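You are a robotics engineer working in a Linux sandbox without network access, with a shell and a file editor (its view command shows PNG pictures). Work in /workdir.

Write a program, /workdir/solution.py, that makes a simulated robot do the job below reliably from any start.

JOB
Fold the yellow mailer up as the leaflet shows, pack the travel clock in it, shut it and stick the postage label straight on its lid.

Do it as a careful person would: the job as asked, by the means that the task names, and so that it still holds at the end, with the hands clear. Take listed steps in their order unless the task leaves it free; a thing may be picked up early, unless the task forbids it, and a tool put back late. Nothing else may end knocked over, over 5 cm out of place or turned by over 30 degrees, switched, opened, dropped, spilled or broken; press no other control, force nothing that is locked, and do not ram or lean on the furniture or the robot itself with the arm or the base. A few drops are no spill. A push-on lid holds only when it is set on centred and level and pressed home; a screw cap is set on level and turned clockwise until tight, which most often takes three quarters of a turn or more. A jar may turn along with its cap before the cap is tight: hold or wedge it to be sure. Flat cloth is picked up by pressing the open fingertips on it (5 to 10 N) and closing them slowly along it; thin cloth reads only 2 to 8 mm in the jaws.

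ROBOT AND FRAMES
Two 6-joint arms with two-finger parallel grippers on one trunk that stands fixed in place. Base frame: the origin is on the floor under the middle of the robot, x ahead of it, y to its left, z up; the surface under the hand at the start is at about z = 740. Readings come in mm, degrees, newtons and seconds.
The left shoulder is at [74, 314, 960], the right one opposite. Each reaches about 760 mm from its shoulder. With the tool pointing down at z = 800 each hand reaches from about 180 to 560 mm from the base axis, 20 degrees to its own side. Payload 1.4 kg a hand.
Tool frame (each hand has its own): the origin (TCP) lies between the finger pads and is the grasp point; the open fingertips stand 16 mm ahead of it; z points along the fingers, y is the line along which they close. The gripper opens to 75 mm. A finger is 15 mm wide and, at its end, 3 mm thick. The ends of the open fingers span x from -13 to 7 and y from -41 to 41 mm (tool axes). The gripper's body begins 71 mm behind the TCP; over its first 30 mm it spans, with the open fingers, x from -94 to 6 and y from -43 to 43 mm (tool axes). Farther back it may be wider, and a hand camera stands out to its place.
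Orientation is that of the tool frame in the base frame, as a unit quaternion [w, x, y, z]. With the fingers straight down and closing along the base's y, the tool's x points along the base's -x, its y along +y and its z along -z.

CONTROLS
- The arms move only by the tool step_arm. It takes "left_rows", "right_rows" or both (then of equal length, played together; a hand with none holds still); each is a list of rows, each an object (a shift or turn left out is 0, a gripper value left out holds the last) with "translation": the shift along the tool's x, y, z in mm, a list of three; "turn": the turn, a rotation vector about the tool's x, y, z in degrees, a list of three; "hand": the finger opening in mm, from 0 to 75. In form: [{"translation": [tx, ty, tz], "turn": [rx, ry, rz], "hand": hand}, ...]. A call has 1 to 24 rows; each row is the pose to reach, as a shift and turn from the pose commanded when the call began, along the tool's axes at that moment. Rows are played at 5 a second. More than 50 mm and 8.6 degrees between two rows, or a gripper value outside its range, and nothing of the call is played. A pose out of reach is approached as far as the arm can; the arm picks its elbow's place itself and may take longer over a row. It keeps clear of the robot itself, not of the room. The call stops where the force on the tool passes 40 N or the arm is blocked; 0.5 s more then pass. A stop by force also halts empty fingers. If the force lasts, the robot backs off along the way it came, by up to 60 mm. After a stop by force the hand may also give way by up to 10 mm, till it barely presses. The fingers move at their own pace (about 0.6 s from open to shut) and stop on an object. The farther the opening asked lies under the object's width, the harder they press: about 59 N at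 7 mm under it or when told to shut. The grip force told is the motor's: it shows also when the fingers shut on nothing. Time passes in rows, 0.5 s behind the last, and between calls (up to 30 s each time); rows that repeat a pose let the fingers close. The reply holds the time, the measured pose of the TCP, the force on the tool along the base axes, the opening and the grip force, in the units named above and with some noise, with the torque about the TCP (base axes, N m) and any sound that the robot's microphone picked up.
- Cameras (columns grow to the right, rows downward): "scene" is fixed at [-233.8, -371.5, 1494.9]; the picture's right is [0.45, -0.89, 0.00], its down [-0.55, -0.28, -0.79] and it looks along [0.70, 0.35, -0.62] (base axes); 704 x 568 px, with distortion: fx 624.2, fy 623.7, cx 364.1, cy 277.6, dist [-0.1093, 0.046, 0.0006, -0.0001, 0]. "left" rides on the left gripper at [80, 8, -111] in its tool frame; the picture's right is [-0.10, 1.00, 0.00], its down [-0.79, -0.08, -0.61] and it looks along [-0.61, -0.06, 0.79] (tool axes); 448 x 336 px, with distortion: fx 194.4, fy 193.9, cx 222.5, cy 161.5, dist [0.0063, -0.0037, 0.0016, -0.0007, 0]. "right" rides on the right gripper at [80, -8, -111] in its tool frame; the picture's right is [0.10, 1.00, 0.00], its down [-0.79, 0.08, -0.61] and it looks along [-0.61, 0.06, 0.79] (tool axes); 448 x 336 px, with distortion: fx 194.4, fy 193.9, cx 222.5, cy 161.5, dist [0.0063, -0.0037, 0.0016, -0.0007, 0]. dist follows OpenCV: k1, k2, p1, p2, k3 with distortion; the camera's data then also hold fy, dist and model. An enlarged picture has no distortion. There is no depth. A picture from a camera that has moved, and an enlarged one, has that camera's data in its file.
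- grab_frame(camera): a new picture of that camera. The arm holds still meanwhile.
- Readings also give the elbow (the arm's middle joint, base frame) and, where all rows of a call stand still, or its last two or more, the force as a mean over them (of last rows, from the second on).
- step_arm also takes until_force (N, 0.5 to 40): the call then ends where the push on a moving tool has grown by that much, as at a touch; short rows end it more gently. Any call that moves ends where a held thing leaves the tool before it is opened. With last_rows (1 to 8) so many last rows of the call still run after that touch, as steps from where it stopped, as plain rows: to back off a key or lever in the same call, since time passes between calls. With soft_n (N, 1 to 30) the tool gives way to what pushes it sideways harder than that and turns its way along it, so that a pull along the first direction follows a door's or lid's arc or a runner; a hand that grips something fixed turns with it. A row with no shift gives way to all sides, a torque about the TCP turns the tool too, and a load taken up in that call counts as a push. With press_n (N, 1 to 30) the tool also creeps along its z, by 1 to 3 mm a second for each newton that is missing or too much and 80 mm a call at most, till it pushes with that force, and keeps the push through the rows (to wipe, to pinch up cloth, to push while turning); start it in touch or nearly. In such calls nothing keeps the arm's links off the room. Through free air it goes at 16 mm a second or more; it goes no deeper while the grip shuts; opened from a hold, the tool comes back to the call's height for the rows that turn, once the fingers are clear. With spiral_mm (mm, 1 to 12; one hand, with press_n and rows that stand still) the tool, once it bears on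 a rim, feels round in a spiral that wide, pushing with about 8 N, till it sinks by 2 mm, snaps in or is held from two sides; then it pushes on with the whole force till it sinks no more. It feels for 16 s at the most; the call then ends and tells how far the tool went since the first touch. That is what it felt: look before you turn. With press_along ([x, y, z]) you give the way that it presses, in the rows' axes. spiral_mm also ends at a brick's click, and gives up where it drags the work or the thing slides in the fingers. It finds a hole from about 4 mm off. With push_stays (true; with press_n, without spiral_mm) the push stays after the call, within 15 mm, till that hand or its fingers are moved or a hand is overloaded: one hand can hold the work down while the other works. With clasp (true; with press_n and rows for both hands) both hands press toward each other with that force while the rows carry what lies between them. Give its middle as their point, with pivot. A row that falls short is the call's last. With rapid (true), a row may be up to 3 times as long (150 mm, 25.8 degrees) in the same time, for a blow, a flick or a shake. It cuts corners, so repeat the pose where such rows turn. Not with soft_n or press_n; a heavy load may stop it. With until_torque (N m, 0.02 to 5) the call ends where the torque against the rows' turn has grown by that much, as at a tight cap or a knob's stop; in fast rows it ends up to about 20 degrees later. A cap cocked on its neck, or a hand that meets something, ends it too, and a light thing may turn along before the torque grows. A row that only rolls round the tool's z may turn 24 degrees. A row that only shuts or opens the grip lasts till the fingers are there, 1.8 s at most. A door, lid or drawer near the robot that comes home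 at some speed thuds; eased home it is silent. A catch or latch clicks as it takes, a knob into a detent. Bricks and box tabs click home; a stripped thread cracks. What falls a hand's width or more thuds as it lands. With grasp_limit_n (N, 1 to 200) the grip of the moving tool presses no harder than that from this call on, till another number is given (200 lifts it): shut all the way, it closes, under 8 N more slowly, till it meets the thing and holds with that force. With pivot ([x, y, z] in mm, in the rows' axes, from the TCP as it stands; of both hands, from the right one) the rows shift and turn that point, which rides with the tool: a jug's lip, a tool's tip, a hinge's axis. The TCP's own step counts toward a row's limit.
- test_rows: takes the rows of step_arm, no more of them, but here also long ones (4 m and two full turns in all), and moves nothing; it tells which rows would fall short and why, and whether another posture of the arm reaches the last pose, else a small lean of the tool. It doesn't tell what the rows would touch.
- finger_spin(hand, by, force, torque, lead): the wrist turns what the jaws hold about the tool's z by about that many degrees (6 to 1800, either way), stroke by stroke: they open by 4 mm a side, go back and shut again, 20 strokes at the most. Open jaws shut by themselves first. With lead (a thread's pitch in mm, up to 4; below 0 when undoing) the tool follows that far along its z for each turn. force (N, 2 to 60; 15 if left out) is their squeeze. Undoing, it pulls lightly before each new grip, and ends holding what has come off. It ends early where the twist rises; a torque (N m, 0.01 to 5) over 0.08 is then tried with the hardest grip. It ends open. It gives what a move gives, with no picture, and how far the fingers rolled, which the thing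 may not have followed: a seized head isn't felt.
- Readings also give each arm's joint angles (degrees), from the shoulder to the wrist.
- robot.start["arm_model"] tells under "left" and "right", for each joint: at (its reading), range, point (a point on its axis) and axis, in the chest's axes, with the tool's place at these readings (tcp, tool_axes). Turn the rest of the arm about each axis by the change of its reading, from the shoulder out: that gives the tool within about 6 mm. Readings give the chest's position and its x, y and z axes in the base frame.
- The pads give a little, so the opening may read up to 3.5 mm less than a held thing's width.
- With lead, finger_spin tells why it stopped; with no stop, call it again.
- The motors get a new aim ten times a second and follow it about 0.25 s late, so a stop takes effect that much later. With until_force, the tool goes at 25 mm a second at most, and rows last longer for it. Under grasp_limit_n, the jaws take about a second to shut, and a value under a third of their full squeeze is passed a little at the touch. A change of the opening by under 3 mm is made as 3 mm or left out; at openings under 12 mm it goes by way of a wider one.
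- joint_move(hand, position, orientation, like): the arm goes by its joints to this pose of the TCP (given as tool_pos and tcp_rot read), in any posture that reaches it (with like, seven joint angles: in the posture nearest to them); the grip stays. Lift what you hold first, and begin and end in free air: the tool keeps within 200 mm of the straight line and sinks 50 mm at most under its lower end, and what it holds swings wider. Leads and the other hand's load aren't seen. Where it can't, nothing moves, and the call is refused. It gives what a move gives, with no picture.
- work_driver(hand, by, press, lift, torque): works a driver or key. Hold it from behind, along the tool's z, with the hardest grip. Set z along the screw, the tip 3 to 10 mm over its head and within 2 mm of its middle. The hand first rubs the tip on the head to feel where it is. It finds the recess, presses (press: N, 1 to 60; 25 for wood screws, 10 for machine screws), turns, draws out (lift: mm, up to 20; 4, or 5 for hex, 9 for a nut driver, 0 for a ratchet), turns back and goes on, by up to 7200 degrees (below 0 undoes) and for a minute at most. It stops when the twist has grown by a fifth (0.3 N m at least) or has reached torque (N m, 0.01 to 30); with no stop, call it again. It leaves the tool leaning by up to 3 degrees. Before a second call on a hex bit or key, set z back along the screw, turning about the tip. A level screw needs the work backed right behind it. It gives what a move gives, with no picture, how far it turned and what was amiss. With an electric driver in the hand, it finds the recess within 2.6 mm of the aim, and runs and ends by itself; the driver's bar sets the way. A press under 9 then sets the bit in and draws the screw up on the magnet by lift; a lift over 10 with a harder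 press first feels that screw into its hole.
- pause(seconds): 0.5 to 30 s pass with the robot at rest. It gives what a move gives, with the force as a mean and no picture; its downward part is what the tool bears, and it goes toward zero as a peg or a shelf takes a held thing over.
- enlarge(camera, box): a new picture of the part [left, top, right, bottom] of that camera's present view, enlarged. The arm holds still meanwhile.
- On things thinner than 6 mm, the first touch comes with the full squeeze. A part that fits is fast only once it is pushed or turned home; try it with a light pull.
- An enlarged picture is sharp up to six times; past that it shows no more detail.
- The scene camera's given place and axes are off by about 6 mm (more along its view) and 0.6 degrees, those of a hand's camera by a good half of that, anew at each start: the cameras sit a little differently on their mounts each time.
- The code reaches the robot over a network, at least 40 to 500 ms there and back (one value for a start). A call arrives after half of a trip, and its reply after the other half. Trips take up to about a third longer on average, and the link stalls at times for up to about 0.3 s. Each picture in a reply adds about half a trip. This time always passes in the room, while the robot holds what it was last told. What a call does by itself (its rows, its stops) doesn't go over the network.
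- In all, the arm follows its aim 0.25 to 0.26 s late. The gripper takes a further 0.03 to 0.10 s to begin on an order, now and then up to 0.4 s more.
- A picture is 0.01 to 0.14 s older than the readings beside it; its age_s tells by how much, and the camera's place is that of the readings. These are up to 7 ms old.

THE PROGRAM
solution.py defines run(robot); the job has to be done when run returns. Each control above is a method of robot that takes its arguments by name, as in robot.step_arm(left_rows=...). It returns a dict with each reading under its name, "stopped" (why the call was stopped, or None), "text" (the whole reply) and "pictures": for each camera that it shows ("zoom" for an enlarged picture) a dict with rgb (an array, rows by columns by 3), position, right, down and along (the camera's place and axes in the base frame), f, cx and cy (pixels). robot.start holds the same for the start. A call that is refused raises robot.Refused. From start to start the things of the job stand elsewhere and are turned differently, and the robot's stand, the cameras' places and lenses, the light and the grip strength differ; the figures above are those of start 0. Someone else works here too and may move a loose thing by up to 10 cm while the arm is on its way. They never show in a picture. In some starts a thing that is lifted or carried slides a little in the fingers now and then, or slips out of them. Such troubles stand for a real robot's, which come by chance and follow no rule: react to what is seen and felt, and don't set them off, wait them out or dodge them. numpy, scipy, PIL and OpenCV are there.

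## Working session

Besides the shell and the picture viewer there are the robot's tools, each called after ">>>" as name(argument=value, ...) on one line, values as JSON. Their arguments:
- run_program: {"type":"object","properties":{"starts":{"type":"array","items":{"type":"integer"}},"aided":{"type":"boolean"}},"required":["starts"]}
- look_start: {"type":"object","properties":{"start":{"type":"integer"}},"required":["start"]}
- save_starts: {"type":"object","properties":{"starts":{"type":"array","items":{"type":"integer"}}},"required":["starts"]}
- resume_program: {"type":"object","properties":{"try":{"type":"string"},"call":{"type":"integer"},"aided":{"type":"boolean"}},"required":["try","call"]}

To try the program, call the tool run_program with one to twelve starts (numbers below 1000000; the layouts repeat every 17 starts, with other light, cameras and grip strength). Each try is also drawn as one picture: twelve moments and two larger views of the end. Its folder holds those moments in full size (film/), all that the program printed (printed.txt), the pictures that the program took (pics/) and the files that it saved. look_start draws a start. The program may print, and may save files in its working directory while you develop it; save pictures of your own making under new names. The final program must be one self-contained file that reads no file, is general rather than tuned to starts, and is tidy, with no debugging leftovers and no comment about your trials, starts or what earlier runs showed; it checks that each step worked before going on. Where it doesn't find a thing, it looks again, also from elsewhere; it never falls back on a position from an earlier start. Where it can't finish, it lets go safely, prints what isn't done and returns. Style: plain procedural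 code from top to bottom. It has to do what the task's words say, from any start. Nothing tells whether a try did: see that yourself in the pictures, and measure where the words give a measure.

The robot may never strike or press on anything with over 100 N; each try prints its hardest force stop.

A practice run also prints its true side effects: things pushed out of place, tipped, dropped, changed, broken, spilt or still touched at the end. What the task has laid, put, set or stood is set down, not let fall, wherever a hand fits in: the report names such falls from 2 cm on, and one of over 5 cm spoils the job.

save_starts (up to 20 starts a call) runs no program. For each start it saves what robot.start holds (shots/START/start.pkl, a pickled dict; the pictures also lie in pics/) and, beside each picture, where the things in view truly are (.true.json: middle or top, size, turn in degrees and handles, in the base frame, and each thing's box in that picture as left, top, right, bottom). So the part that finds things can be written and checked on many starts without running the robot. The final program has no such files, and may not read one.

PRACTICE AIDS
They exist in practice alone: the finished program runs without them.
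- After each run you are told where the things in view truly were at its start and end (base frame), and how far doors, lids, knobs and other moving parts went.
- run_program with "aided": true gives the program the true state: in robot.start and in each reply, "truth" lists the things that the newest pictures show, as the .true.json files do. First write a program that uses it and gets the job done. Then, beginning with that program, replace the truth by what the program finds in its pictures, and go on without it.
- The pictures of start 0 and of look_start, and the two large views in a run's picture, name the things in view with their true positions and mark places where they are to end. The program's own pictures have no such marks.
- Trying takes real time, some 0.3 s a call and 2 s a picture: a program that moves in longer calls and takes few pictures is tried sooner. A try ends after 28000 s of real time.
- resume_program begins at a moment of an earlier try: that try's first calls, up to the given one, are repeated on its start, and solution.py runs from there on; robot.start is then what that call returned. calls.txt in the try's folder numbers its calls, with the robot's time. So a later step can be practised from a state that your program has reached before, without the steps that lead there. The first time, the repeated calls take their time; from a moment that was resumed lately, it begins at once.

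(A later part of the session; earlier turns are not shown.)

>>> run_program(starts=[34,46,18,19,20,22], aided=true)

```text
start 34: the program ran to its end; ended at 1205 s after 473 calls; force stops 0; side effects: none; picture: runs/088_start34/film.png
truly, at the start (base frame, mm): yellow mailer middle [297.0, 98.0, 741.0], turned -72.0 degrees; travel clock middle [406.0, 403.0, 752.0], turned -163.0 degrees; yellow mailer inside top [300.0, 99.0, 743.0], turned -72.0 degrees; postage label middle [423.0, -301.0, 815.0], turned -68.0 degrees; letter box door of flat 8 middle [242.0, -546.0, 1007.0], turned to 0.0 degrees (shut 0.0, open 88.0); letter flap of flat 8 middle [242.0, -546.0, 1040.0], turned to -0.0 degrees (shut 0.0, open 80.0); letter box lock of flat 7 middle [412.0, -560.0, 990.0], turned to 0.0 degrees (shut 0.0, open 90.0); yellow mailer left back ear middle [335.0, 222.0, 741.0], turned to 0.0 degrees (shut 90.0, open 0.0); letter box door of flat 7 middle [512.0, -546.0, 1007.0], turned to 0.0 degrees (shut 0.0, open 88.0); yellow mailer left outer wall middle [262.0, 205.0, 741.0], turned to -0.0 degrees (shut 90.0, open 0.0); yellow mailer left wall top middle [254.0, 231.0, 741.0], turned to -0.0 degrees (shut 90.0, open 0.0); yellow mailer left inner wall middle [246.0, 256.0, 741.0], turned to 0.0 degrees (shut 90.0, open 0.0); letter flap of flat 7 middle [512.0, -546.0, 1040.0], turned to -0.0 degrees (shut 0.0, open 80.0); yellow mailer left lid wing middle [412.0, 233.0, 741.0], turned to 0.0 degrees (shut 90.0, open 0.0); yellow mailer back wall middle [369.0, 121.0, 741.0], turned to -0.0 degrees (shut 90.0, open 0.0); label feeder middle [461.0, -285.0, 777.0], turned -68.0 degrees
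truly, at the end (base frame, mm): yellow mailer middle [374.0, 47.0, 741.0], turned -88.0 degrees; yellow mailer inside top [378.0, 47.0, 743.0], turned -88.0 degrees; postage label middle [376.0, 28.0, 789.0], turned -88.0 degrees; yellow mailer left wall top middle [370.0, 132.0, 790.0], turned to 88.1 degrees (shut 90.0, open 0.0); label feeder middle [461.0, -285.0, 777.0], turned -68.0 degrees; yellow mailer right wall top middle [377.0, -38.0, 790.0], turned to 90.5 degrees (shut 90.0, open 0.0); yellow mailer left outer wall middle [370.0, 135.0, 766.0], turned to 89.4 degrees (shut 90.0, open 0.0); yellow mailer right outer wall middle [377.0, -42.0, 766.0], turned to 89.4 degrees (shut 90.0, open 0.0); yellow mailer left inner wall middle [370.0, 128.0, 767.0], turned to 91.1 degrees (shut 90.0, open 0.0); yellow mailer left lid wing middle [371.0, 124.0, 770.0], turned to 88.6 degrees (shut 90.0, open 0.0); yellow mailer right lid wing middle [377.0, -30.0, 770.0], turned to 88.6 degrees (shut 90.0, open 0.0); yellow mailer right inner wall middle [377.0, -34.0, 766.0], turned to 88.6 degrees (shut 90.0, open 0.0); yellow mailer right back ear middle [406.0, -37.0, 764.0], turned to 89.4 degrees (shut 90.0, open 0.0); letter box door of flat 8 middle [242.0, -546.0, 1007.0], turned to 0.0 degrees (shut 0.0, open 88.0); letter flap of flat 8 middle [242.0, -546.0, 1040.0], turned to -0.0 degrees (shut 0.0, open 80.0); yellow mailer lid middle [374.0, 47.0, 787.0], turned to 91.5 degrees (shut 90.0, open 0.0)
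truly, parts that move: letter box door of flat 8 turns from 0 (shut) to 88 (open) degrees: 0 at the start, 0 to 0 on the way, 0 at the end; letter flap of flat 8 turns from 0 (shut) to 80 (open) degrees: -0 at the start, -0 to -0 on the way, -0 at the end; letter box lock of flat 7 turns from 0 (shut) to 90 (open) degrees: 0 at the start, 0 to 0 on the way, 0 at the end; yellow mailer left back ear turns from 90 (shut) to 0 (open) degrees: 0 at the start, -6.9 to 135.2 on the way, 89.4 at the end; letter box door of flat 7 turns from 0 (shut) to 88 (open) degrees: 0 at the start, 0 to 0 on the way, 0 at the end; yellow mailer left outer wall turns from 90 (shut) to 0 (open) degrees: -0 at the start, -0 to 93.4 on the way, 89.4 at the end; yellow mailer left wall top turns from 90 (shut) to 0 (open) degrees: -0 at the start, -0.1 to 90.4 on the way, 88.1 at the end; yellow mailer left inner wall turns from 90 (shut) to 0 (open) degrees: 0 at the start, 0 to 121.2 on the way, 91.1 at the end
The mailer is folded, packed, shut and labelled.

start 46: the program ran to its end; ended at 1049 s after 471 calls; force stops 0; side effects: none; picture: runs/088_start46/film.png
truly, at the start (base frame, mm): yellow mailer middle [368.0, -20.0, 741.0], turned -113.0 degrees; travel clock middle [423.0, 353.0, 752.0], turned 50.0 degrees; yellow mailer inside top [371.0, -22.0, 743.0], turned -113.0 degrees; postage label middle [492.0, -296.0, 815.0], turned -70.0 degrees; letter box door of flat 8 middle [292.0, -596.0, 1007.0], turned to 0.0 degrees (shut 0.0, open 88.0); letter flap of flat 8 middle [292.0, -596.0, 1040.0], turned to -0.0 degrees (shut 0.0, open 80.0); letter box door of flat 6 middle [292.0, -596.0, 1132.0], turned to 0.0 degrees (shut 0.0, open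 88.0); yellow mailer left front ear middle [341.0, 107.0, 741.0], turned to -0.0 degrees (shut 90.0, open 0.0); yellow mailer left inner wall middle [433.0, 133.0, 741.0], turned to 0.0 degrees (shut 90.0, open 0.0); yellow mailer left wall top middle [422.0, 109.0, 741.0], turned to -0.0 degrees (shut 90.0, open 0.0); yellow mailer left outer wall middle [412.0, 84.0, 741.0], turned to -0.0 degrees (shut 90.0, open 0.0); letter box lock of flat 7 middle [462.0, -610.0, 990.0], turned to 0.0 degrees (shut 0.0, open 90.0); letter flap of flat 6 middle [292.0, -596.0, 1165.0], turned to -0.0 degrees (shut 0.0, open 80.0); yellow mailer front wall middle [299.0, 9.0, 741.0], turned to 0.0 degrees (shut 90.0, open 0.0); yellow mailer left back ear middle [478.0, 50.0, 741.0], turned to 0.0 degrees (shut 90.0, open 0.0); letter box lock of flat 5 middle [462.0, -610.0, 1115.0], turned to 0.0 degrees (shut 0.0, open 90.0)
truly, at the end (base frame, mm): yellow mailer middle [385.0, 57.0, 741.0], turned -89.0 degrees; yellow mailer inside top [389.0, 57.0, 743.0], turned -89.0 degrees; postage label middle [385.0, 36.0, 789.0], turned -89.0 degrees; yellow mailer left wall top middle [384.0, 142.0, 790.0], turned to 85.3 degrees (shut 90.0, open 0.0); yellow mailer left outer wall middle [384.0, 145.0, 766.0], turned to 89.4 degrees (shut 90.0, open 0.0); yellow mailer right wall top middle [386.0, -29.0, 789.0], turned to 91.9 degrees (shut 90.0, open 0.0); yellow mailer left inner wall middle [384.0, 138.0, 767.0], turned to 93.8 degrees (shut 90.0, open 0.0); yellow mailer left lid wing middle [384.0, 134.0, 770.0], turned to 88.7 degrees (shut 90.0, open 0.0); yellow mailer right outer wall middle [386.0, -32.0, 766.0], turned to 89.4 degrees (shut 90.0, open 0.0); yellow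 mailer right lid wing middle [386.0, -21.0, 770.0], turned to 88.6 degrees (shut 90.0, open 0.0); yellow mailer right inner wall middle [386.0, -25.0, 766.0], turned to 87.2 degrees (shut 90.0, open 0.0); yellow mailer right back ear middle [415.0, -28.0, 764.0], turned to 89.4 degrees (shut 90.0, open 0.0); label feeder middle [530.0, -282.0, 777.0], turned -70.0 degrees; yellow mailer lid middle [386.0, 57.0, 787.0], turned to 91.5 degrees (shut 90.0, open 0.0); yellow mailer front wall middle [333.0, 56.0, 765.0], turned to 89.3 degrees (shut 90.0, open 0.0); yellow mailer tuck flap middle [336.0, 56.0, 764.0], turned to 88.0 degrees (shut 90.0, open 0.0)
truly, parts that move: letter box door of flat 8 turns from 0 (shut) to 88 (open) degrees: 0 at the start, 0 to 0 on the way, 0 at the end; letter flap of flat 8 turns from 0 (shut) to 80 (open) degrees: -0 at the start, -0 to -0 on the way, -0 at the end; letter box door of flat 6 turns from 0 (shut) to 88 (open) degrees: 0 at the start, 0 to 0 on the way, 0 at the end; yellow mailer left front ear turns from 90 (shut) to 0 (open) degrees: -0 at the start, -2.2 to 146.5 on the way, 89.4 at the end; yellow mailer left inner wall turns from 90 (shut) to 0 (open) degrees: 0 at the start, 0 to 123.6 on the way, 93.8 at the end; yellow mailer left wall top turns from 90 (shut) to 0 (open) degrees: -0 at the start, -0 to 90 on the way, 85.3 at the end; yellow mailer left outer wall turns from 90 (shut) to 0 (open) degrees: -0 at the start, -0 to 93 on the way, 89.4 at the end; letter box lock of flat 7 turns from 0 (shut) to 90 (open) degrees: 0 at the start, 0 to 0 on the way, 0 at the end
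The mailer is folded, packed, shut and labelled.

start 18: the program ran to its end; ended at 983 s after 480 calls; force stops 0; side effects: none; picture: runs/088_start18/film.png
truly, at the start (base frame, mm): yellow mailer middle [463.0, -58.0, 741.0], turned -99.0 degrees; travel clock middle [441.0, 301.0, 752.0], turned 20.0 degrees; yellow mailer inside top [467.0, -59.0, 743.0], turned -99.0 degrees; postage label middle [548.0, -281.0, 815.0], turned -116.0 degrees; letter box lock of flat 8 middle [242.0, -610.0, 990.0], turned to 0.0 degrees (shut 0.0, open 90.0); letter box door of flat 8 middle [342.0, -596.0, 1007.0], turned to 0.0 degrees (shut 0.0, open 88.0); letter flap of flat 8 middle [342.0, -596.0, 1040.0], turned to -0.0 degrees (shut 0.0, open 80.0); yellow mailer left front ear middle [407.0, 60.0, 741.0], turned to -0.0 degrees (shut 90.0, open 0.0); yellow mailer front wall middle [388.0, -46.0, 741.0], turned to 0.0 degrees (shut 90.0, open 0.0); yellow mailer left outer wall middle [481.0, 53.0, 741.0], turned to -0.0 degrees (shut 90.0, open 0.0); yellow mailer left wall top middle [485.0, 80.0, 741.0], turned to -0.0 degrees (shut 90.0, open 0.0); yellow mailer left inner wall middle [490.0, 106.0, 741.0], turned to 0.0 degrees (shut 90.0, open 0.0); yellow mailer left back ear middle [553.0, 35.0, 741.0], turned to 0.0 degrees (shut 90.0, open 0.0); yellow mailer right front ear middle [372.0, -152.0, 741.0], turned to -0.0 degrees (shut 90.0, open 0.0); yellow mailer back wall middle [537.0, -71.0, 741.0], turned to -0.0 degrees (shut 90.0, open 0.0); yellow mailer right outer wall middle [444.0, -169.0, 741.0], turned to -0.0 degrees (shut 90.0, open 0.0)
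truly, at the end (base frame, mm): yellow mailer middle [381.0, 54.0, 741.0], turned -89.0 degrees; yellow mailer inside top [385.0, 54.0, 743.0], turned -89.0 degrees; postage label middle [383.0, 33.0, 789.0], turned -88.0 degrees; yellow mailer right wall top middle [383.0, -32.0, 790.0], turned to 88.9 degrees (shut 90.0, open 0.0); yellow mailer left wall top middle [379.0, 139.0, 790.0], turned to 81.5 degrees (shut 90.0, open 0.0); yellow mailer right outer wall middle [384.0, -35.0, 766.0], turned to 89.4 degrees (shut 90.0, open 0.0); yellow mailer left outer wall middle [379.0, 142.0, 766.0], turned to 89.5 degrees (shut 90.0, open 0.0); yellow mailer right lid wing middle [384.0, -24.0, 770.0], turned to 88.6 degrees (shut 90.0, open 0.0); yellow mailer right inner wall middle [383.0, -28.0, 766.0], turned to 90.3 degrees (shut 90.0, open 0.0); yellow mailer left inner wall middle [379.0, 135.0, 767.0], turned to 97.5 degrees (shut 90.0, open 0.0); yellow mailer left lid wing middle [380.0, 131.0, 770.0], turned to 88.7 degrees (shut 90.0, open 0.0); yellow mailer right back ear middle [412.0, -31.0, 764.0], turned to 89.4 degrees (shut 90.0, open 0.0); yellow mailer lid middle [382.0, 54.0, 787.0], turned to 91.5 degrees (shut 90.0, open 0.0); yellow mailer front wall middle [330.0, 52.0, 765.0], turned to 89.4 degrees (shut 90.0, open 0.0); yellow mailer tuck flap middle [333.0, 52.0, 764.0], turned to 88.0 degrees (shut 90.0, open 0.0); label feeder middle [585.0, -299.0, 777.0], turned -116.0 degrees
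truly, parts that move: letter box lock of flat 8 turns from 0 (shut) to 90 (open) degrees: 0 at the start, 0 to 0 on the way, 0 at the end; letter box door of flat 8 turns from 0 (shut) to 88 (open) degrees: 0 at the start, 0 to 0 on the way, 0 at the end; letter flap of flat 8 turns from 0 (shut) to 80 (open) degrees: -0 at the start, -0 to -0 on the way, -0 at the end; yellow mailer left front ear turns from 90 (shut) to 0 (open) degrees: -0 at the start, -1.4 to 144 on the way, 89.4 at the end; yellow mailer front wall turns from 90 (shut) to 0 (open) degrees: 0 at the start, 0 to 134.8 on the way, 89.4 at the end; yellow mailer left outer wall turns from 90 (shut) to 0 (open) degrees: -0 at the start, -0 to 92.5 on the way, 89.5 at the end; yellow mailer left wall top turns from 90 (shut) to 0 (open) degrees: -0 at the start, -0.1 to 84.8 on the way, 81.5 at the end; yellow mailer left inner wall turns from 90 (shut) to 0 (open) degrees: 0 at the start, 0 to 122.2 on the way, 97.5 at the end
The mailer is folded, packed, shut and labelled.

start 19: the program ran to its end; ended at 1010 s after 484 calls; force stops 0; side effects: none; picture: runs/088_start19/film.png
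truly, at the start (base frame, mm): yellow mailer middle [453.0, -25.0, 741.0], turned -84.0 degrees; travel clock middle [529.0, 404.0, 752.0], turned -66.0 degrees; yellow mailer inside top [457.0, -25.0, 743.0], turned -84.0 degrees; postage label middle [553.0, -321.0, 815.0], turned -61.0 degrees; yellow mailer right front ear middle [392.0, -140.0, 741.0], turned to -0.0 degrees (shut 90.0, open 0.0); yellow mailer front wall middle [379.0, -34.0, 741.0], turned to 0.0 degrees (shut 90.0, open 0.0); yellow mailer right outer wall middle [466.0, -137.0, 741.0], turned to -0.0 degrees (shut 90.0, open 0.0); yellow mailer right wall top middle [469.0, -164.0, 741.0], turned to 0.0 degrees (shut 90.0, open 0.0); yellow mailer right inner wall middle [472.0, -191.0, 741.0], turned to 0.0 degrees (shut 90.0, open 0.0); yellow mailer left front ear middle [368.0, 73.0, 741.0], turned to -0.0 degrees (shut 90.0, open 0.0); yellow mailer right back ear middle [539.0, -123.0, 741.0], turned to 0.0 degrees (shut 90.0, open 0.0); yellow mailer left outer wall middle [441.0, 87.0, 741.0], turned to -0.0 degrees (shut 90.0, open 0.0); yellow mailer back wall middle [529.0, -17.0, 741.0], turned to -0.0 degrees (shut 90.0, open 0.0); yellow mailer left wall top middle [438.0, 114.0, 741.0], turned to -0.0 degrees (shut 90.0, open 0.0); yellow mailer left inner wall middle [435.0, 140.0, 741.0], turned to 0.0 degrees (shut 90.0, open 0.0); yellow mailer left back ear middle [515.0, 89.0, 741.0], turned to 0.0 degrees (shut 90.0, open 0.0)
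truly, at the end (base frame, mm): yellow mailer middle [374.0, 37.0, 741.0], turned -89.0 degrees; yellow mailer inside top [378.0, 37.0, 743.0], turned -89.0 degrees; postage label middle [376.0, 16.0, 789.0], turned -89.0 degrees; yellow mailer right wall top middle [376.0, -48.0, 789.0], turned to 91.6 degrees (shut 90.0, open 0.0); yellow mailer left wall top middle [372.0, 122.0, 790.0], turned to 86.9 degrees (shut 90.0, open 0.0); yellow mailer right outer wall middle [376.0, -52.0, 766.0], turned to 89.4 degrees (shut 90.0, open 0.0); yellow mailer right lid wing middle [376.0, -40.0, 770.0], turned to 88.6 degrees (shut 90.0, open 0.0); yellow mailer right inner wall middle [376.0, -44.0, 766.0], turned to 87.6 degrees (shut 90.0, open 0.0); yellow mailer left outer wall middle [372.0, 126.0, 766.0], turned to 89.4 degrees (shut 90.0, open 0.0); yellow mailer left inner wall middle [372.0, 118.0, 767.0], turned to 92.3 degrees (shut 90.0, open 0.0); yellow mailer left lid wing middle [372.0, 114.0, 770.0], turned to 88.6 degrees (shut 90.0, open 0.0); yellow mailer right back ear middle [405.0, -47.0, 764.0], turned to 89.4 degrees (shut 90.0, open 0.0); yellow mailer lid middle [375.0, 37.0, 787.0], turned to 91.4 degrees (shut 90.0, open 0.0); letter box lock of flat 8 middle [292.0, -560.0, 990.0], turned to 0.0 degrees (shut 0.0, open 90.0); letter box door of flat 8 middle [392.0, -546.0, 1007.0], turned to 0.0 degrees (shut 0.0, open 88.0); yellow mailer front wall middle [322.0, 36.0, 765.0], turned to 89.3 degrees (shut 90.0, open 0.0)
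truly, parts that move: yellow mailer right front ear turns from 90 (shut) to 0 (open) degrees: -0 at the start, -1.9 to 141.5 on the way, 89.4 at the end; yellow mailer front wall turns from 90 (shut) to 0 (open) degrees: 0 at the start, 0 to 135.3 on the way, 89.3 at the end; yellow mailer right outer wall turns from 90 (shut) to 0 (open) degrees: -0 at the start, -0 to 90.6 on the way, 89.4 at the end; yellow mailer right wall top turns from 90 (shut) to 0 (open) degrees: 0 at the start, 0 to 98.8 on the way, 91.6 at the end; yellow mailer right inner wall turns from 90 (shut) to 0 (open) degrees: 0 at the start, 0 to 108.6 on the way, 87.6 at the end; yellow mailer left front ear turns from 90 (shut) to 0 (open) degrees: -0 at the start, -1.9 to 143.3 on the way, 89.4 at the end; yellow mailer right back ear turns from 90 (shut) to 0 (open) degrees: 0 at the start, -6.2 to 134.3 on the way, 89.4 at the end; yellow mailer left outer wall turns from 90 (shut) to 0 (open) degrees: -0 at the start, -0 to 92.4 on the way, 89.4 at the end
The mailer is folded, packed, shut and labelled.

start 20: the program ran to its end; ended at 1033 s after 472 calls; force stops 0; side effects: none; picture: runs/088_start20/film.png
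truly, at the start (base frame, mm): yellow mailer middle [422.0, 139.0, 741.0], turned -104.0 degrees; travel clock middle [386.0, 424.0, 752.0], turned 29.0 degrees; yellow mailer inside top [426.0, 138.0, 743.0], turned -104.0 degrees; postage label middle [471.0, -230.0, 815.0], turned -64.0 degrees; letter box door of flat 8 middle [292.0, -496.0, 1007.0], turned to 0.0 degrees (shut 0.0, open 88.0); letter flap of flat 8 middle [292.0, -496.0, 1040.0], turned to -0.0 degrees (shut 0.0, open 80.0); letter box lock of flat 8 middle [192.0, -510.0, 990.0], turned to 0.0 degrees (shut 0.0, open 90.0); letter box lock of flat 7 middle [462.0, -510.0, 990.0], turned to 0.0 degrees (shut 0.0, open 90.0); letter box door of flat 6 middle [292.0, -496.0, 1132.0], turned to 0.0 degrees (shut 0.0, open 88.0); yellow mailer left front ear middle [376.0, 261.0, 741.0], turned to -0.0 degrees (shut 90.0, open 0.0); letter box lock of flat 6 middle [192.0, -510.0, 1115.0], turned to 0.0 degrees (shut 0.0, open 90.0); yellow mailer left wall top middle [456.0, 275.0, 741.0], turned to -0.0 degrees (shut 90.0, open 0.0); yellow mailer left outer wall middle [450.0, 248.0, 741.0], turned to -0.0 degrees (shut 90.0, open 0.0); yellow mailer left inner wall middle [463.0, 301.0, 741.0], turned to 0.0 degrees (shut 90.0, open 0.0); yellow mailer front wall middle [349.0, 158.0, 741.0], turned to 0.0 degrees (shut 90.0, open 0.0); letter box door of flat 7 middle [562.0, -496.0, 1007.0], turned to 0.0 degrees (shut 0.0, open 88.0)
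truly, at the end (base frame, mm): yellow mailer middle [379.0, 79.0, 741.0], turned -89.0 degrees; yellow mailer inside top [383.0, 79.0, 743.0], turned -89.0 degrees; postage label middle [383.0, 60.0, 790.0], turned -89.0 degrees; yellow mailer left wall top middle [377.0, 164.0, 790.0], turned to 87.6 degrees (shut 90.0, open 0.0); letter box door of flat 8 middle [292.0, -496.0, 1007.0], turned to 0.0 degrees (shut 0.0, open 88.0); yellow mailer left outer wall middle [377.0, 167.0, 766.0], turned to 89.4 degrees (shut 90.0, open 0.0); yellow mailer left lid wing middle [378.0, 156.0, 770.0], turned to 88.6 degrees (shut 90.0, open 0.0); yellow mailer left inner wall middle [377.0, 160.0, 767.0], turned to 91.6 degrees (shut 90.0, open 0.0); letter flap of flat 8 middle [292.0, -496.0, 1040.0], turned to -0.0 degrees (shut 0.0, open 80.0); label feeder middle [508.0, -212.0, 777.0], turned -64.0 degrees; yellow mailer right wall top middle [381.0, -6.0, 789.0], turned to 92.6 degrees (shut 90.0, open 0.0); letter box lock of flat 8 middle [192.0, -510.0, 990.0], turned to 0.0 degrees (shut 0.0, open 90.0); letter box door of flat 6 middle [292.0, -496.0, 1132.0], turned to 0.0 degrees (shut 0.0, open 88.0); yellow mailer lid middle [380.0, 79.0, 787.0], turned to 91.4 degrees (shut 90.0, open 0.0); yellow mailer right outer wall middle [381.0, -10.0, 766.0], turned to 89.4 degrees (shut 90.0, open 0.0); yellow mailer right inner wall middle [381.0, -3.0, 766.0], turned to 86.5 degrees (shut 90.0, open 0.0)
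truly, parts that move: letter box door of flat 8 turns from 0 (shut) to 88 (open) degrees: 0 at the start, 0 to 0 on the way, 0 at the end; letter flap of flat 8 turns from 0 (shut) to 80 (open) degrees: -0 at the start, -0 to -0 on the way, -0 at the end; letter box lock of flat 8 turns from 0 (shut) to 90 (open) degrees: 0 at the start, 0 to 0 on the way, 0 at the end; letter box lock of flat 7 turns from 0 (shut) to 90 (open) degrees: 0 at the start, 0 to 0 on the way, 0 at the end; letter box door of flat 6 turns from 0 (shut) to 88 (open) degrees: 0 at the start, 0 to 0 on the way, 0 at the end; yellow mailer left front ear turns from 90 (shut) to 0 (open) degrees: -0 at the start, -1.8 to 142.8 on the way, 89.4 at the end; letter box lock of flat 6 turns from 0 (shut) to 90 (open) degrees: 0 at the start, 0 to 0 on the way, 0 at the end; yellow mailer left wall top turns from 90 (shut) to 0 (open) degrees: -0 at the start, -0.2 to 89.5 on the way, 87.6 at the end
The mailer is folded, packed, shut and labelled.

start 22: the program ran to its end; ended at 1271 s after 616 calls; force stops 0; side effects: none; picture: runs/088_start22/film.png
truly, at the start (base frame, mm): yellow mailer middle [317.0, 93.0, 741.0], turned -110.0 degrees; travel clock middle [331.0, 342.0, 752.0], turned 95.0 degrees; yellow mailer inside top [321.0, 91.0, 743.0], turned -110.0 degrees; postage label middle [385.0, -232.0, 815.0], turned -67.0 degrees; yellow mailer right wall top middle [270.0, -39.0, 741.0], turned to 0.0 degrees (shut 90.0, open 0.0); yellow mailer right outer wall middle [280.0, -13.0, 741.0], turned to -0.0 degrees (shut 90.0, open 0.0); yellow mailer left wall top middle [364.0, 224.0, 741.0], turned to -0.0 degrees (shut 90.0, open 0.0); yellow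 mailer left inner wall middle [373.0, 249.0, 741.0], turned to 0.0 degrees (shut 90.0, open 0.0); yellow mailer right inner wall middle [262.0, -64.0, 741.0], turned to 0.0 degrees (shut 90.0, open 0.0); yellow mailer left outer wall middle [355.0, 199.0, 741.0], turned to -0.0 degrees (shut 90.0, open 0.0); yellow mailer right front ear middle [212.0, 17.0, 741.0], turned to -0.0 degrees (shut 90.0, open 0.0); yellow mailer left back ear middle [423.0, 169.0, 741.0], turned to 0.0 degrees (shut 90.0, open 0.0); yellow mailer right back ear middle [351.0, -33.0, 741.0], turned to 0.0 degrees (shut 90.0, open 0.0); yellow mailer left front ear middle [283.0, 218.0, 741.0], turned to -0.0 degrees (shut 90.0, open 0.0); yellow mailer front wall middle [246.0, 118.0, 741.0], turned to 0.0 degrees (shut 90.0, open 0.0); yellow mailer back wall middle [389.0, 67.0, 741.0], turned to -0.0 degrees (shut 90.0, open 0.0)
truly, at the end (base frame, mm): yellow mailer middle [396.0, 112.0, 741.0], turned -92.0 degrees; yellow mailer inside top [400.0, 112.0, 743.0], turned -92.0 degrees; postage label middle [397.0, 88.0, 789.0], turned -92.0 degrees; yellow mailer left wall top middle [399.0, 197.0, 790.0], turned to 88.3 degrees (shut 90.0, open 0.0); label feeder middle [423.0, -216.0, 777.0], turned -67.0 degrees; yellow mailer left outer wall middle [399.0, 200.0, 766.0], turned to 89.4 degrees (shut 90.0, open 0.0); yellow mailer left lid wing middle [399.0, 189.0, 770.0], turned to 88.6 degrees (shut 90.0, open 0.0); yellow mailer left inner wall middle [399.0, 193.0, 766.0], turned to 90.9 degrees (shut 90.0, open 0.0); yellow mailer lid middle [396.0, 112.0, 787.0], turned to 91.4 degrees (shut 90.0, open 0.0); yellow mailer front wall middle [344.0, 114.0, 765.0], turned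 to 89.3 degrees (shut 90.0, open 0.0); yellow mailer tuck flap middle [347.0, 114.0, 764.0], turned to 88.1 degrees (shut 90.0, open 0.0); yellow mailer back wall middle [447.0, 110.0, 766.0], turned to 91.2 degrees (shut 90.0, open 0.0); yellow mailer right wall top middle [393.0, 27.0, 789.0], turned to 92.2 degrees (shut 90.0, open 0.0); yellow mailer right outer wall middle [393.0, 24.0, 766.0], turned to 89.4 degrees (shut 90.0, open 0.0); letter box lock of flat 7 middle [362.0, -560.0, 990.0], turned to 0.0 degrees (shut 0.0, open 90.0); yellow mailer right inner wall middle [393.0, 31.0, 766.0], turned to 87.0 degrees (shut 90.0, open 0.0)
truly, parts that move: yellow mailer right wall top turns from 90 (shut) to 0 (open) degrees: 0 at the start, 0 to 98.8 on the way, 92.2 at the end; yellow mailer right outer wall turns from 90 (shut) to 0 (open) degrees: -0 at the start, -0 to 90.6 on the way, 89.4 at the end; yellow mailer left wall top turns from 90 (shut) to 0 (open) degrees: -0 at the start, -0.1 to 90.3 on the way, 88.3 at the end; yellow mailer left inner wall turns from 90 (shut) to 0 (open) degrees: 0 at the start, 0 to 122.6 on the way, 90.9 at the end; yellow mailer right inner wall turns from 90 (shut) to 0 (open) degrees: 0 at the start, 0 to 109.7 on the way, 87 at the end; yellow mailer left outer wall turns from 90 (shut) to 0 (open) degrees: -0 at the start, -0 to 93.4 on the way, 89.4 at the end; yellow mailer right front ear turns from 90 (shut) to 0 (open) degrees: -0 at the start, -1.6 to 141.2 on the way, 89.4 at the end; yellow mailer left back ear turns from 90 (shut) to 0 (open) degrees: 0 at the start, -6.5 to 136.5 on the way, 89.4 at the end
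The mailer is folded, packed, shut and labelled.
```

```bash
cd /workdir; cat dig; ./dig 88 | cut -c1-220
```

```text
#!/usr/bin/env python3
"""./dig run [emax]: stages, stops, poor fits and large errors of each start of a run"""
import sys,glob,re
emax=int((sys.argv[2:] or [15])[0])
AB=dict(calibrate='cal',slide_blank='drag',slide_box='SLIDE',move_clock='MVCLK',raise_wing='wing',break_creases='brk',set_back_wall='back',set_front_wall='front',fold_ears='ear',raise_side_wall='raise',seat_tab='seat',fold_wing='fw',bend_tuck='tuck',lower_lid='lid',press_lid='press',pack_clock='pack',take_label='take',lay_label='lay',roll_side_wall='roll')
for d in sorted(glob.glob('/workdir/runs/%03d_*'%int(sys.argv[1]))):
    st=[];ev=[];pend=[]
    for l in open(d+'/notes.txt'):
        l=re.sub(r' +',' ',re.sub(r'stops so far: \d+, the hardest at \d+ N','',l)).strip(); l=re.sub(r'^(#\d+) t\d+',r'\1',l)
        if l.startswith('=='):
            w=l.split()
            if w[1] in AB: st.append(AB[w[1]]+(w[2][0].upper()+w[3] if w[2] in('left','right') else w[2]))
            ev+=['  %s %s'%(AB.get(w[1],w[1]),p) for p in pend]; pend=[]
        elif l.startswith('place'): st.append('[%s]'%' '.join('%.0f'%float(x) for x in l.split()[1:]))
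        elif l.startswith('fit'):
            if float(l.split()[1])<.8: pend.append(l[:90])
        elif 'stopped in' in l and 'held thing' not in l or 'out of reach' in l or 'thud' in l:
            pend.append(re.sub(r', approached as far as the arm can: row \d+|\(the readings.*|the force on the tool passed its limit','',l)[:250])
        elif any(max(abs(int(x)) for x in m.split())>=emax for m in re.findall(r'e\(([-\d ]+)\)',l)) and not re.search(r'e\(-?[56]\d .*o(39|40)\.| t[45]\d [|] F=[45]',l): pend.append(l[:150])
    print(d.split('/')[-1],' '.join(st)); print('\n'.join((ev+['  end '+p for p in pend])[:int((sys.argv[3:] or [9])[0])]))
088_start18 cal30 [271 7 52 365 50] drag54 cal111 wing121 brk143 back155 front169 SLIDE177 earL203 earR223 raiseL237 rollL247 seatL277 seatL282 SLIDE292 raiseR307 rollR318 seatR328 pack351 fwL365 fwR378 tuck402 lid429 pr

088_start19 cal29 [329 48 209 380 50] drag56 cal113 wing123 brk145 back157 front171 SLIDE179 earL205 earR225 raiseL239 rollL249 seatL280 seatL285 raiseR302 rollR313 seatR324 pack349 fwL362 fwR376 tuck400 lid427 press435 
  seat #323 R(73 0 6) e(-18 3 -7) f(4 1 -15) o18.5 M 387 62 742 y-94 t0 | rt=94 ri=87
088_start20 cal30 [225 80 149 365 80] drag47 cal104 wing114 brk136 back148 front162 SLIDE170 earL196 earR216 raiseL230 rollL240 seatL270 seatL275 SLIDE285 raiseR300 rollR311 seatR321 pack344 fwL358 fwR372 tuck396 lid423 
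  seat #320 R(75 2 10) e(-16 5 -3) f(4 0 -16) o18.0 M 395 92 742 y-93 t0 | L=-4
088_start22 cal30 [0 102 80 365 102] MVCLK52 drag65 cal122 wing132 wing145 brk167 back179 front193 SLIDE201 earL227 earL247 earR267 raiseL281 rollL291 seatL321 seatL337 seatL355 seatL360 SLIDE370 rollL378 seatL408 seatL4
  wing #129 L(-41 157 37) e(19 1 4) f(0 0 1) o39.5 | lw=0
  ear #216 L(-68 -32 20) e(-2 -22 -9) f(1 1 1) o32.0 | F=89 lfe=6
  seat #352 L(-86 -19 0) e(1 -16 -11) f(-4 0 -13) o9.6 M 380 102 742 y-92 t0 | L=-6
  seat #353 L(-80 -18 1) e(9 -15 -11) f(-6 1 -14) o12.7 M 382 93 741 y-91 t0 | lt=76 li=104
  seat #357 L(-80 -18 0) e(7 -15 -11) f(-5 0 -13) o9.4 M 378 96 741 y-94 t0 | L=-4
  seat #358 L(-77 -19 0) e(11 -16 -11) f(-6 1 -14) o13.3 M 378 91 742 y-93 t0 | lt=74 li=106
  seat #407 L(-72 -6 4) e(19 -3 -9) f(-5 1 -14) o17.4 M 396 82 741 y-88 t0 | lt=83 li=98
  seat #410 L(-84 -18 2) e(3 -15 -9) f(-4 1 -15) o9.6 M 380 97 742 y-91 t0 |
  seat #411 L(-80 -18 1) e(9 -15 -10) f(-5 1 -14) o13.5 M 382 91 742 y-90 t0 | L=-8 lt=89 li=92
088_start34 cal30 [0 30 144 365 50] drag47 cal104 wing114 brk136 back148 front162 SLIDE170 earL196 earR216 raiseL230 rollL240 seatL270 seatL275 SLIDE285 raiseR300 rollR311 seatR322 pack345 fwL359 fwR373 tuck397 lid424 pr
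  seat #273 L(-73 -5 5) e(16 -2 -7) f(-5 1 -14) o12.2 M 378 27 741 y-89 t0 | L=-1 lt=85 li=96
  seat #274 L(-71 -4 6) e(20 -1 -7) f(-5 2 -15) o17.0 M 379 23 741 y-88 t0 | lt=90 li=90
  seat #320 R(71 0 7) e(-18 3 -4) f(4 0 -14) o11.8 M 386 66 741 y-92 t0 | rt=82 ri=98 heard: click
  seat #321 R(60 2 6) e(-31 5 -6) f(5 1 -14) o14.9 M 389 79 741 y-93 t0 | rt=92 ri=89
088_start46 cal29 [236 12 92 365 50] drag46 cal103 wing113 brk135 back147 front161 SLIDE169 earL195 earR215 raiseL229 rollL239 seatL269 seatL274 SLIDE284 raiseR299 rollR310 seatR320 pack343 fwL357 fwR371 tuck395 lid422 p
```

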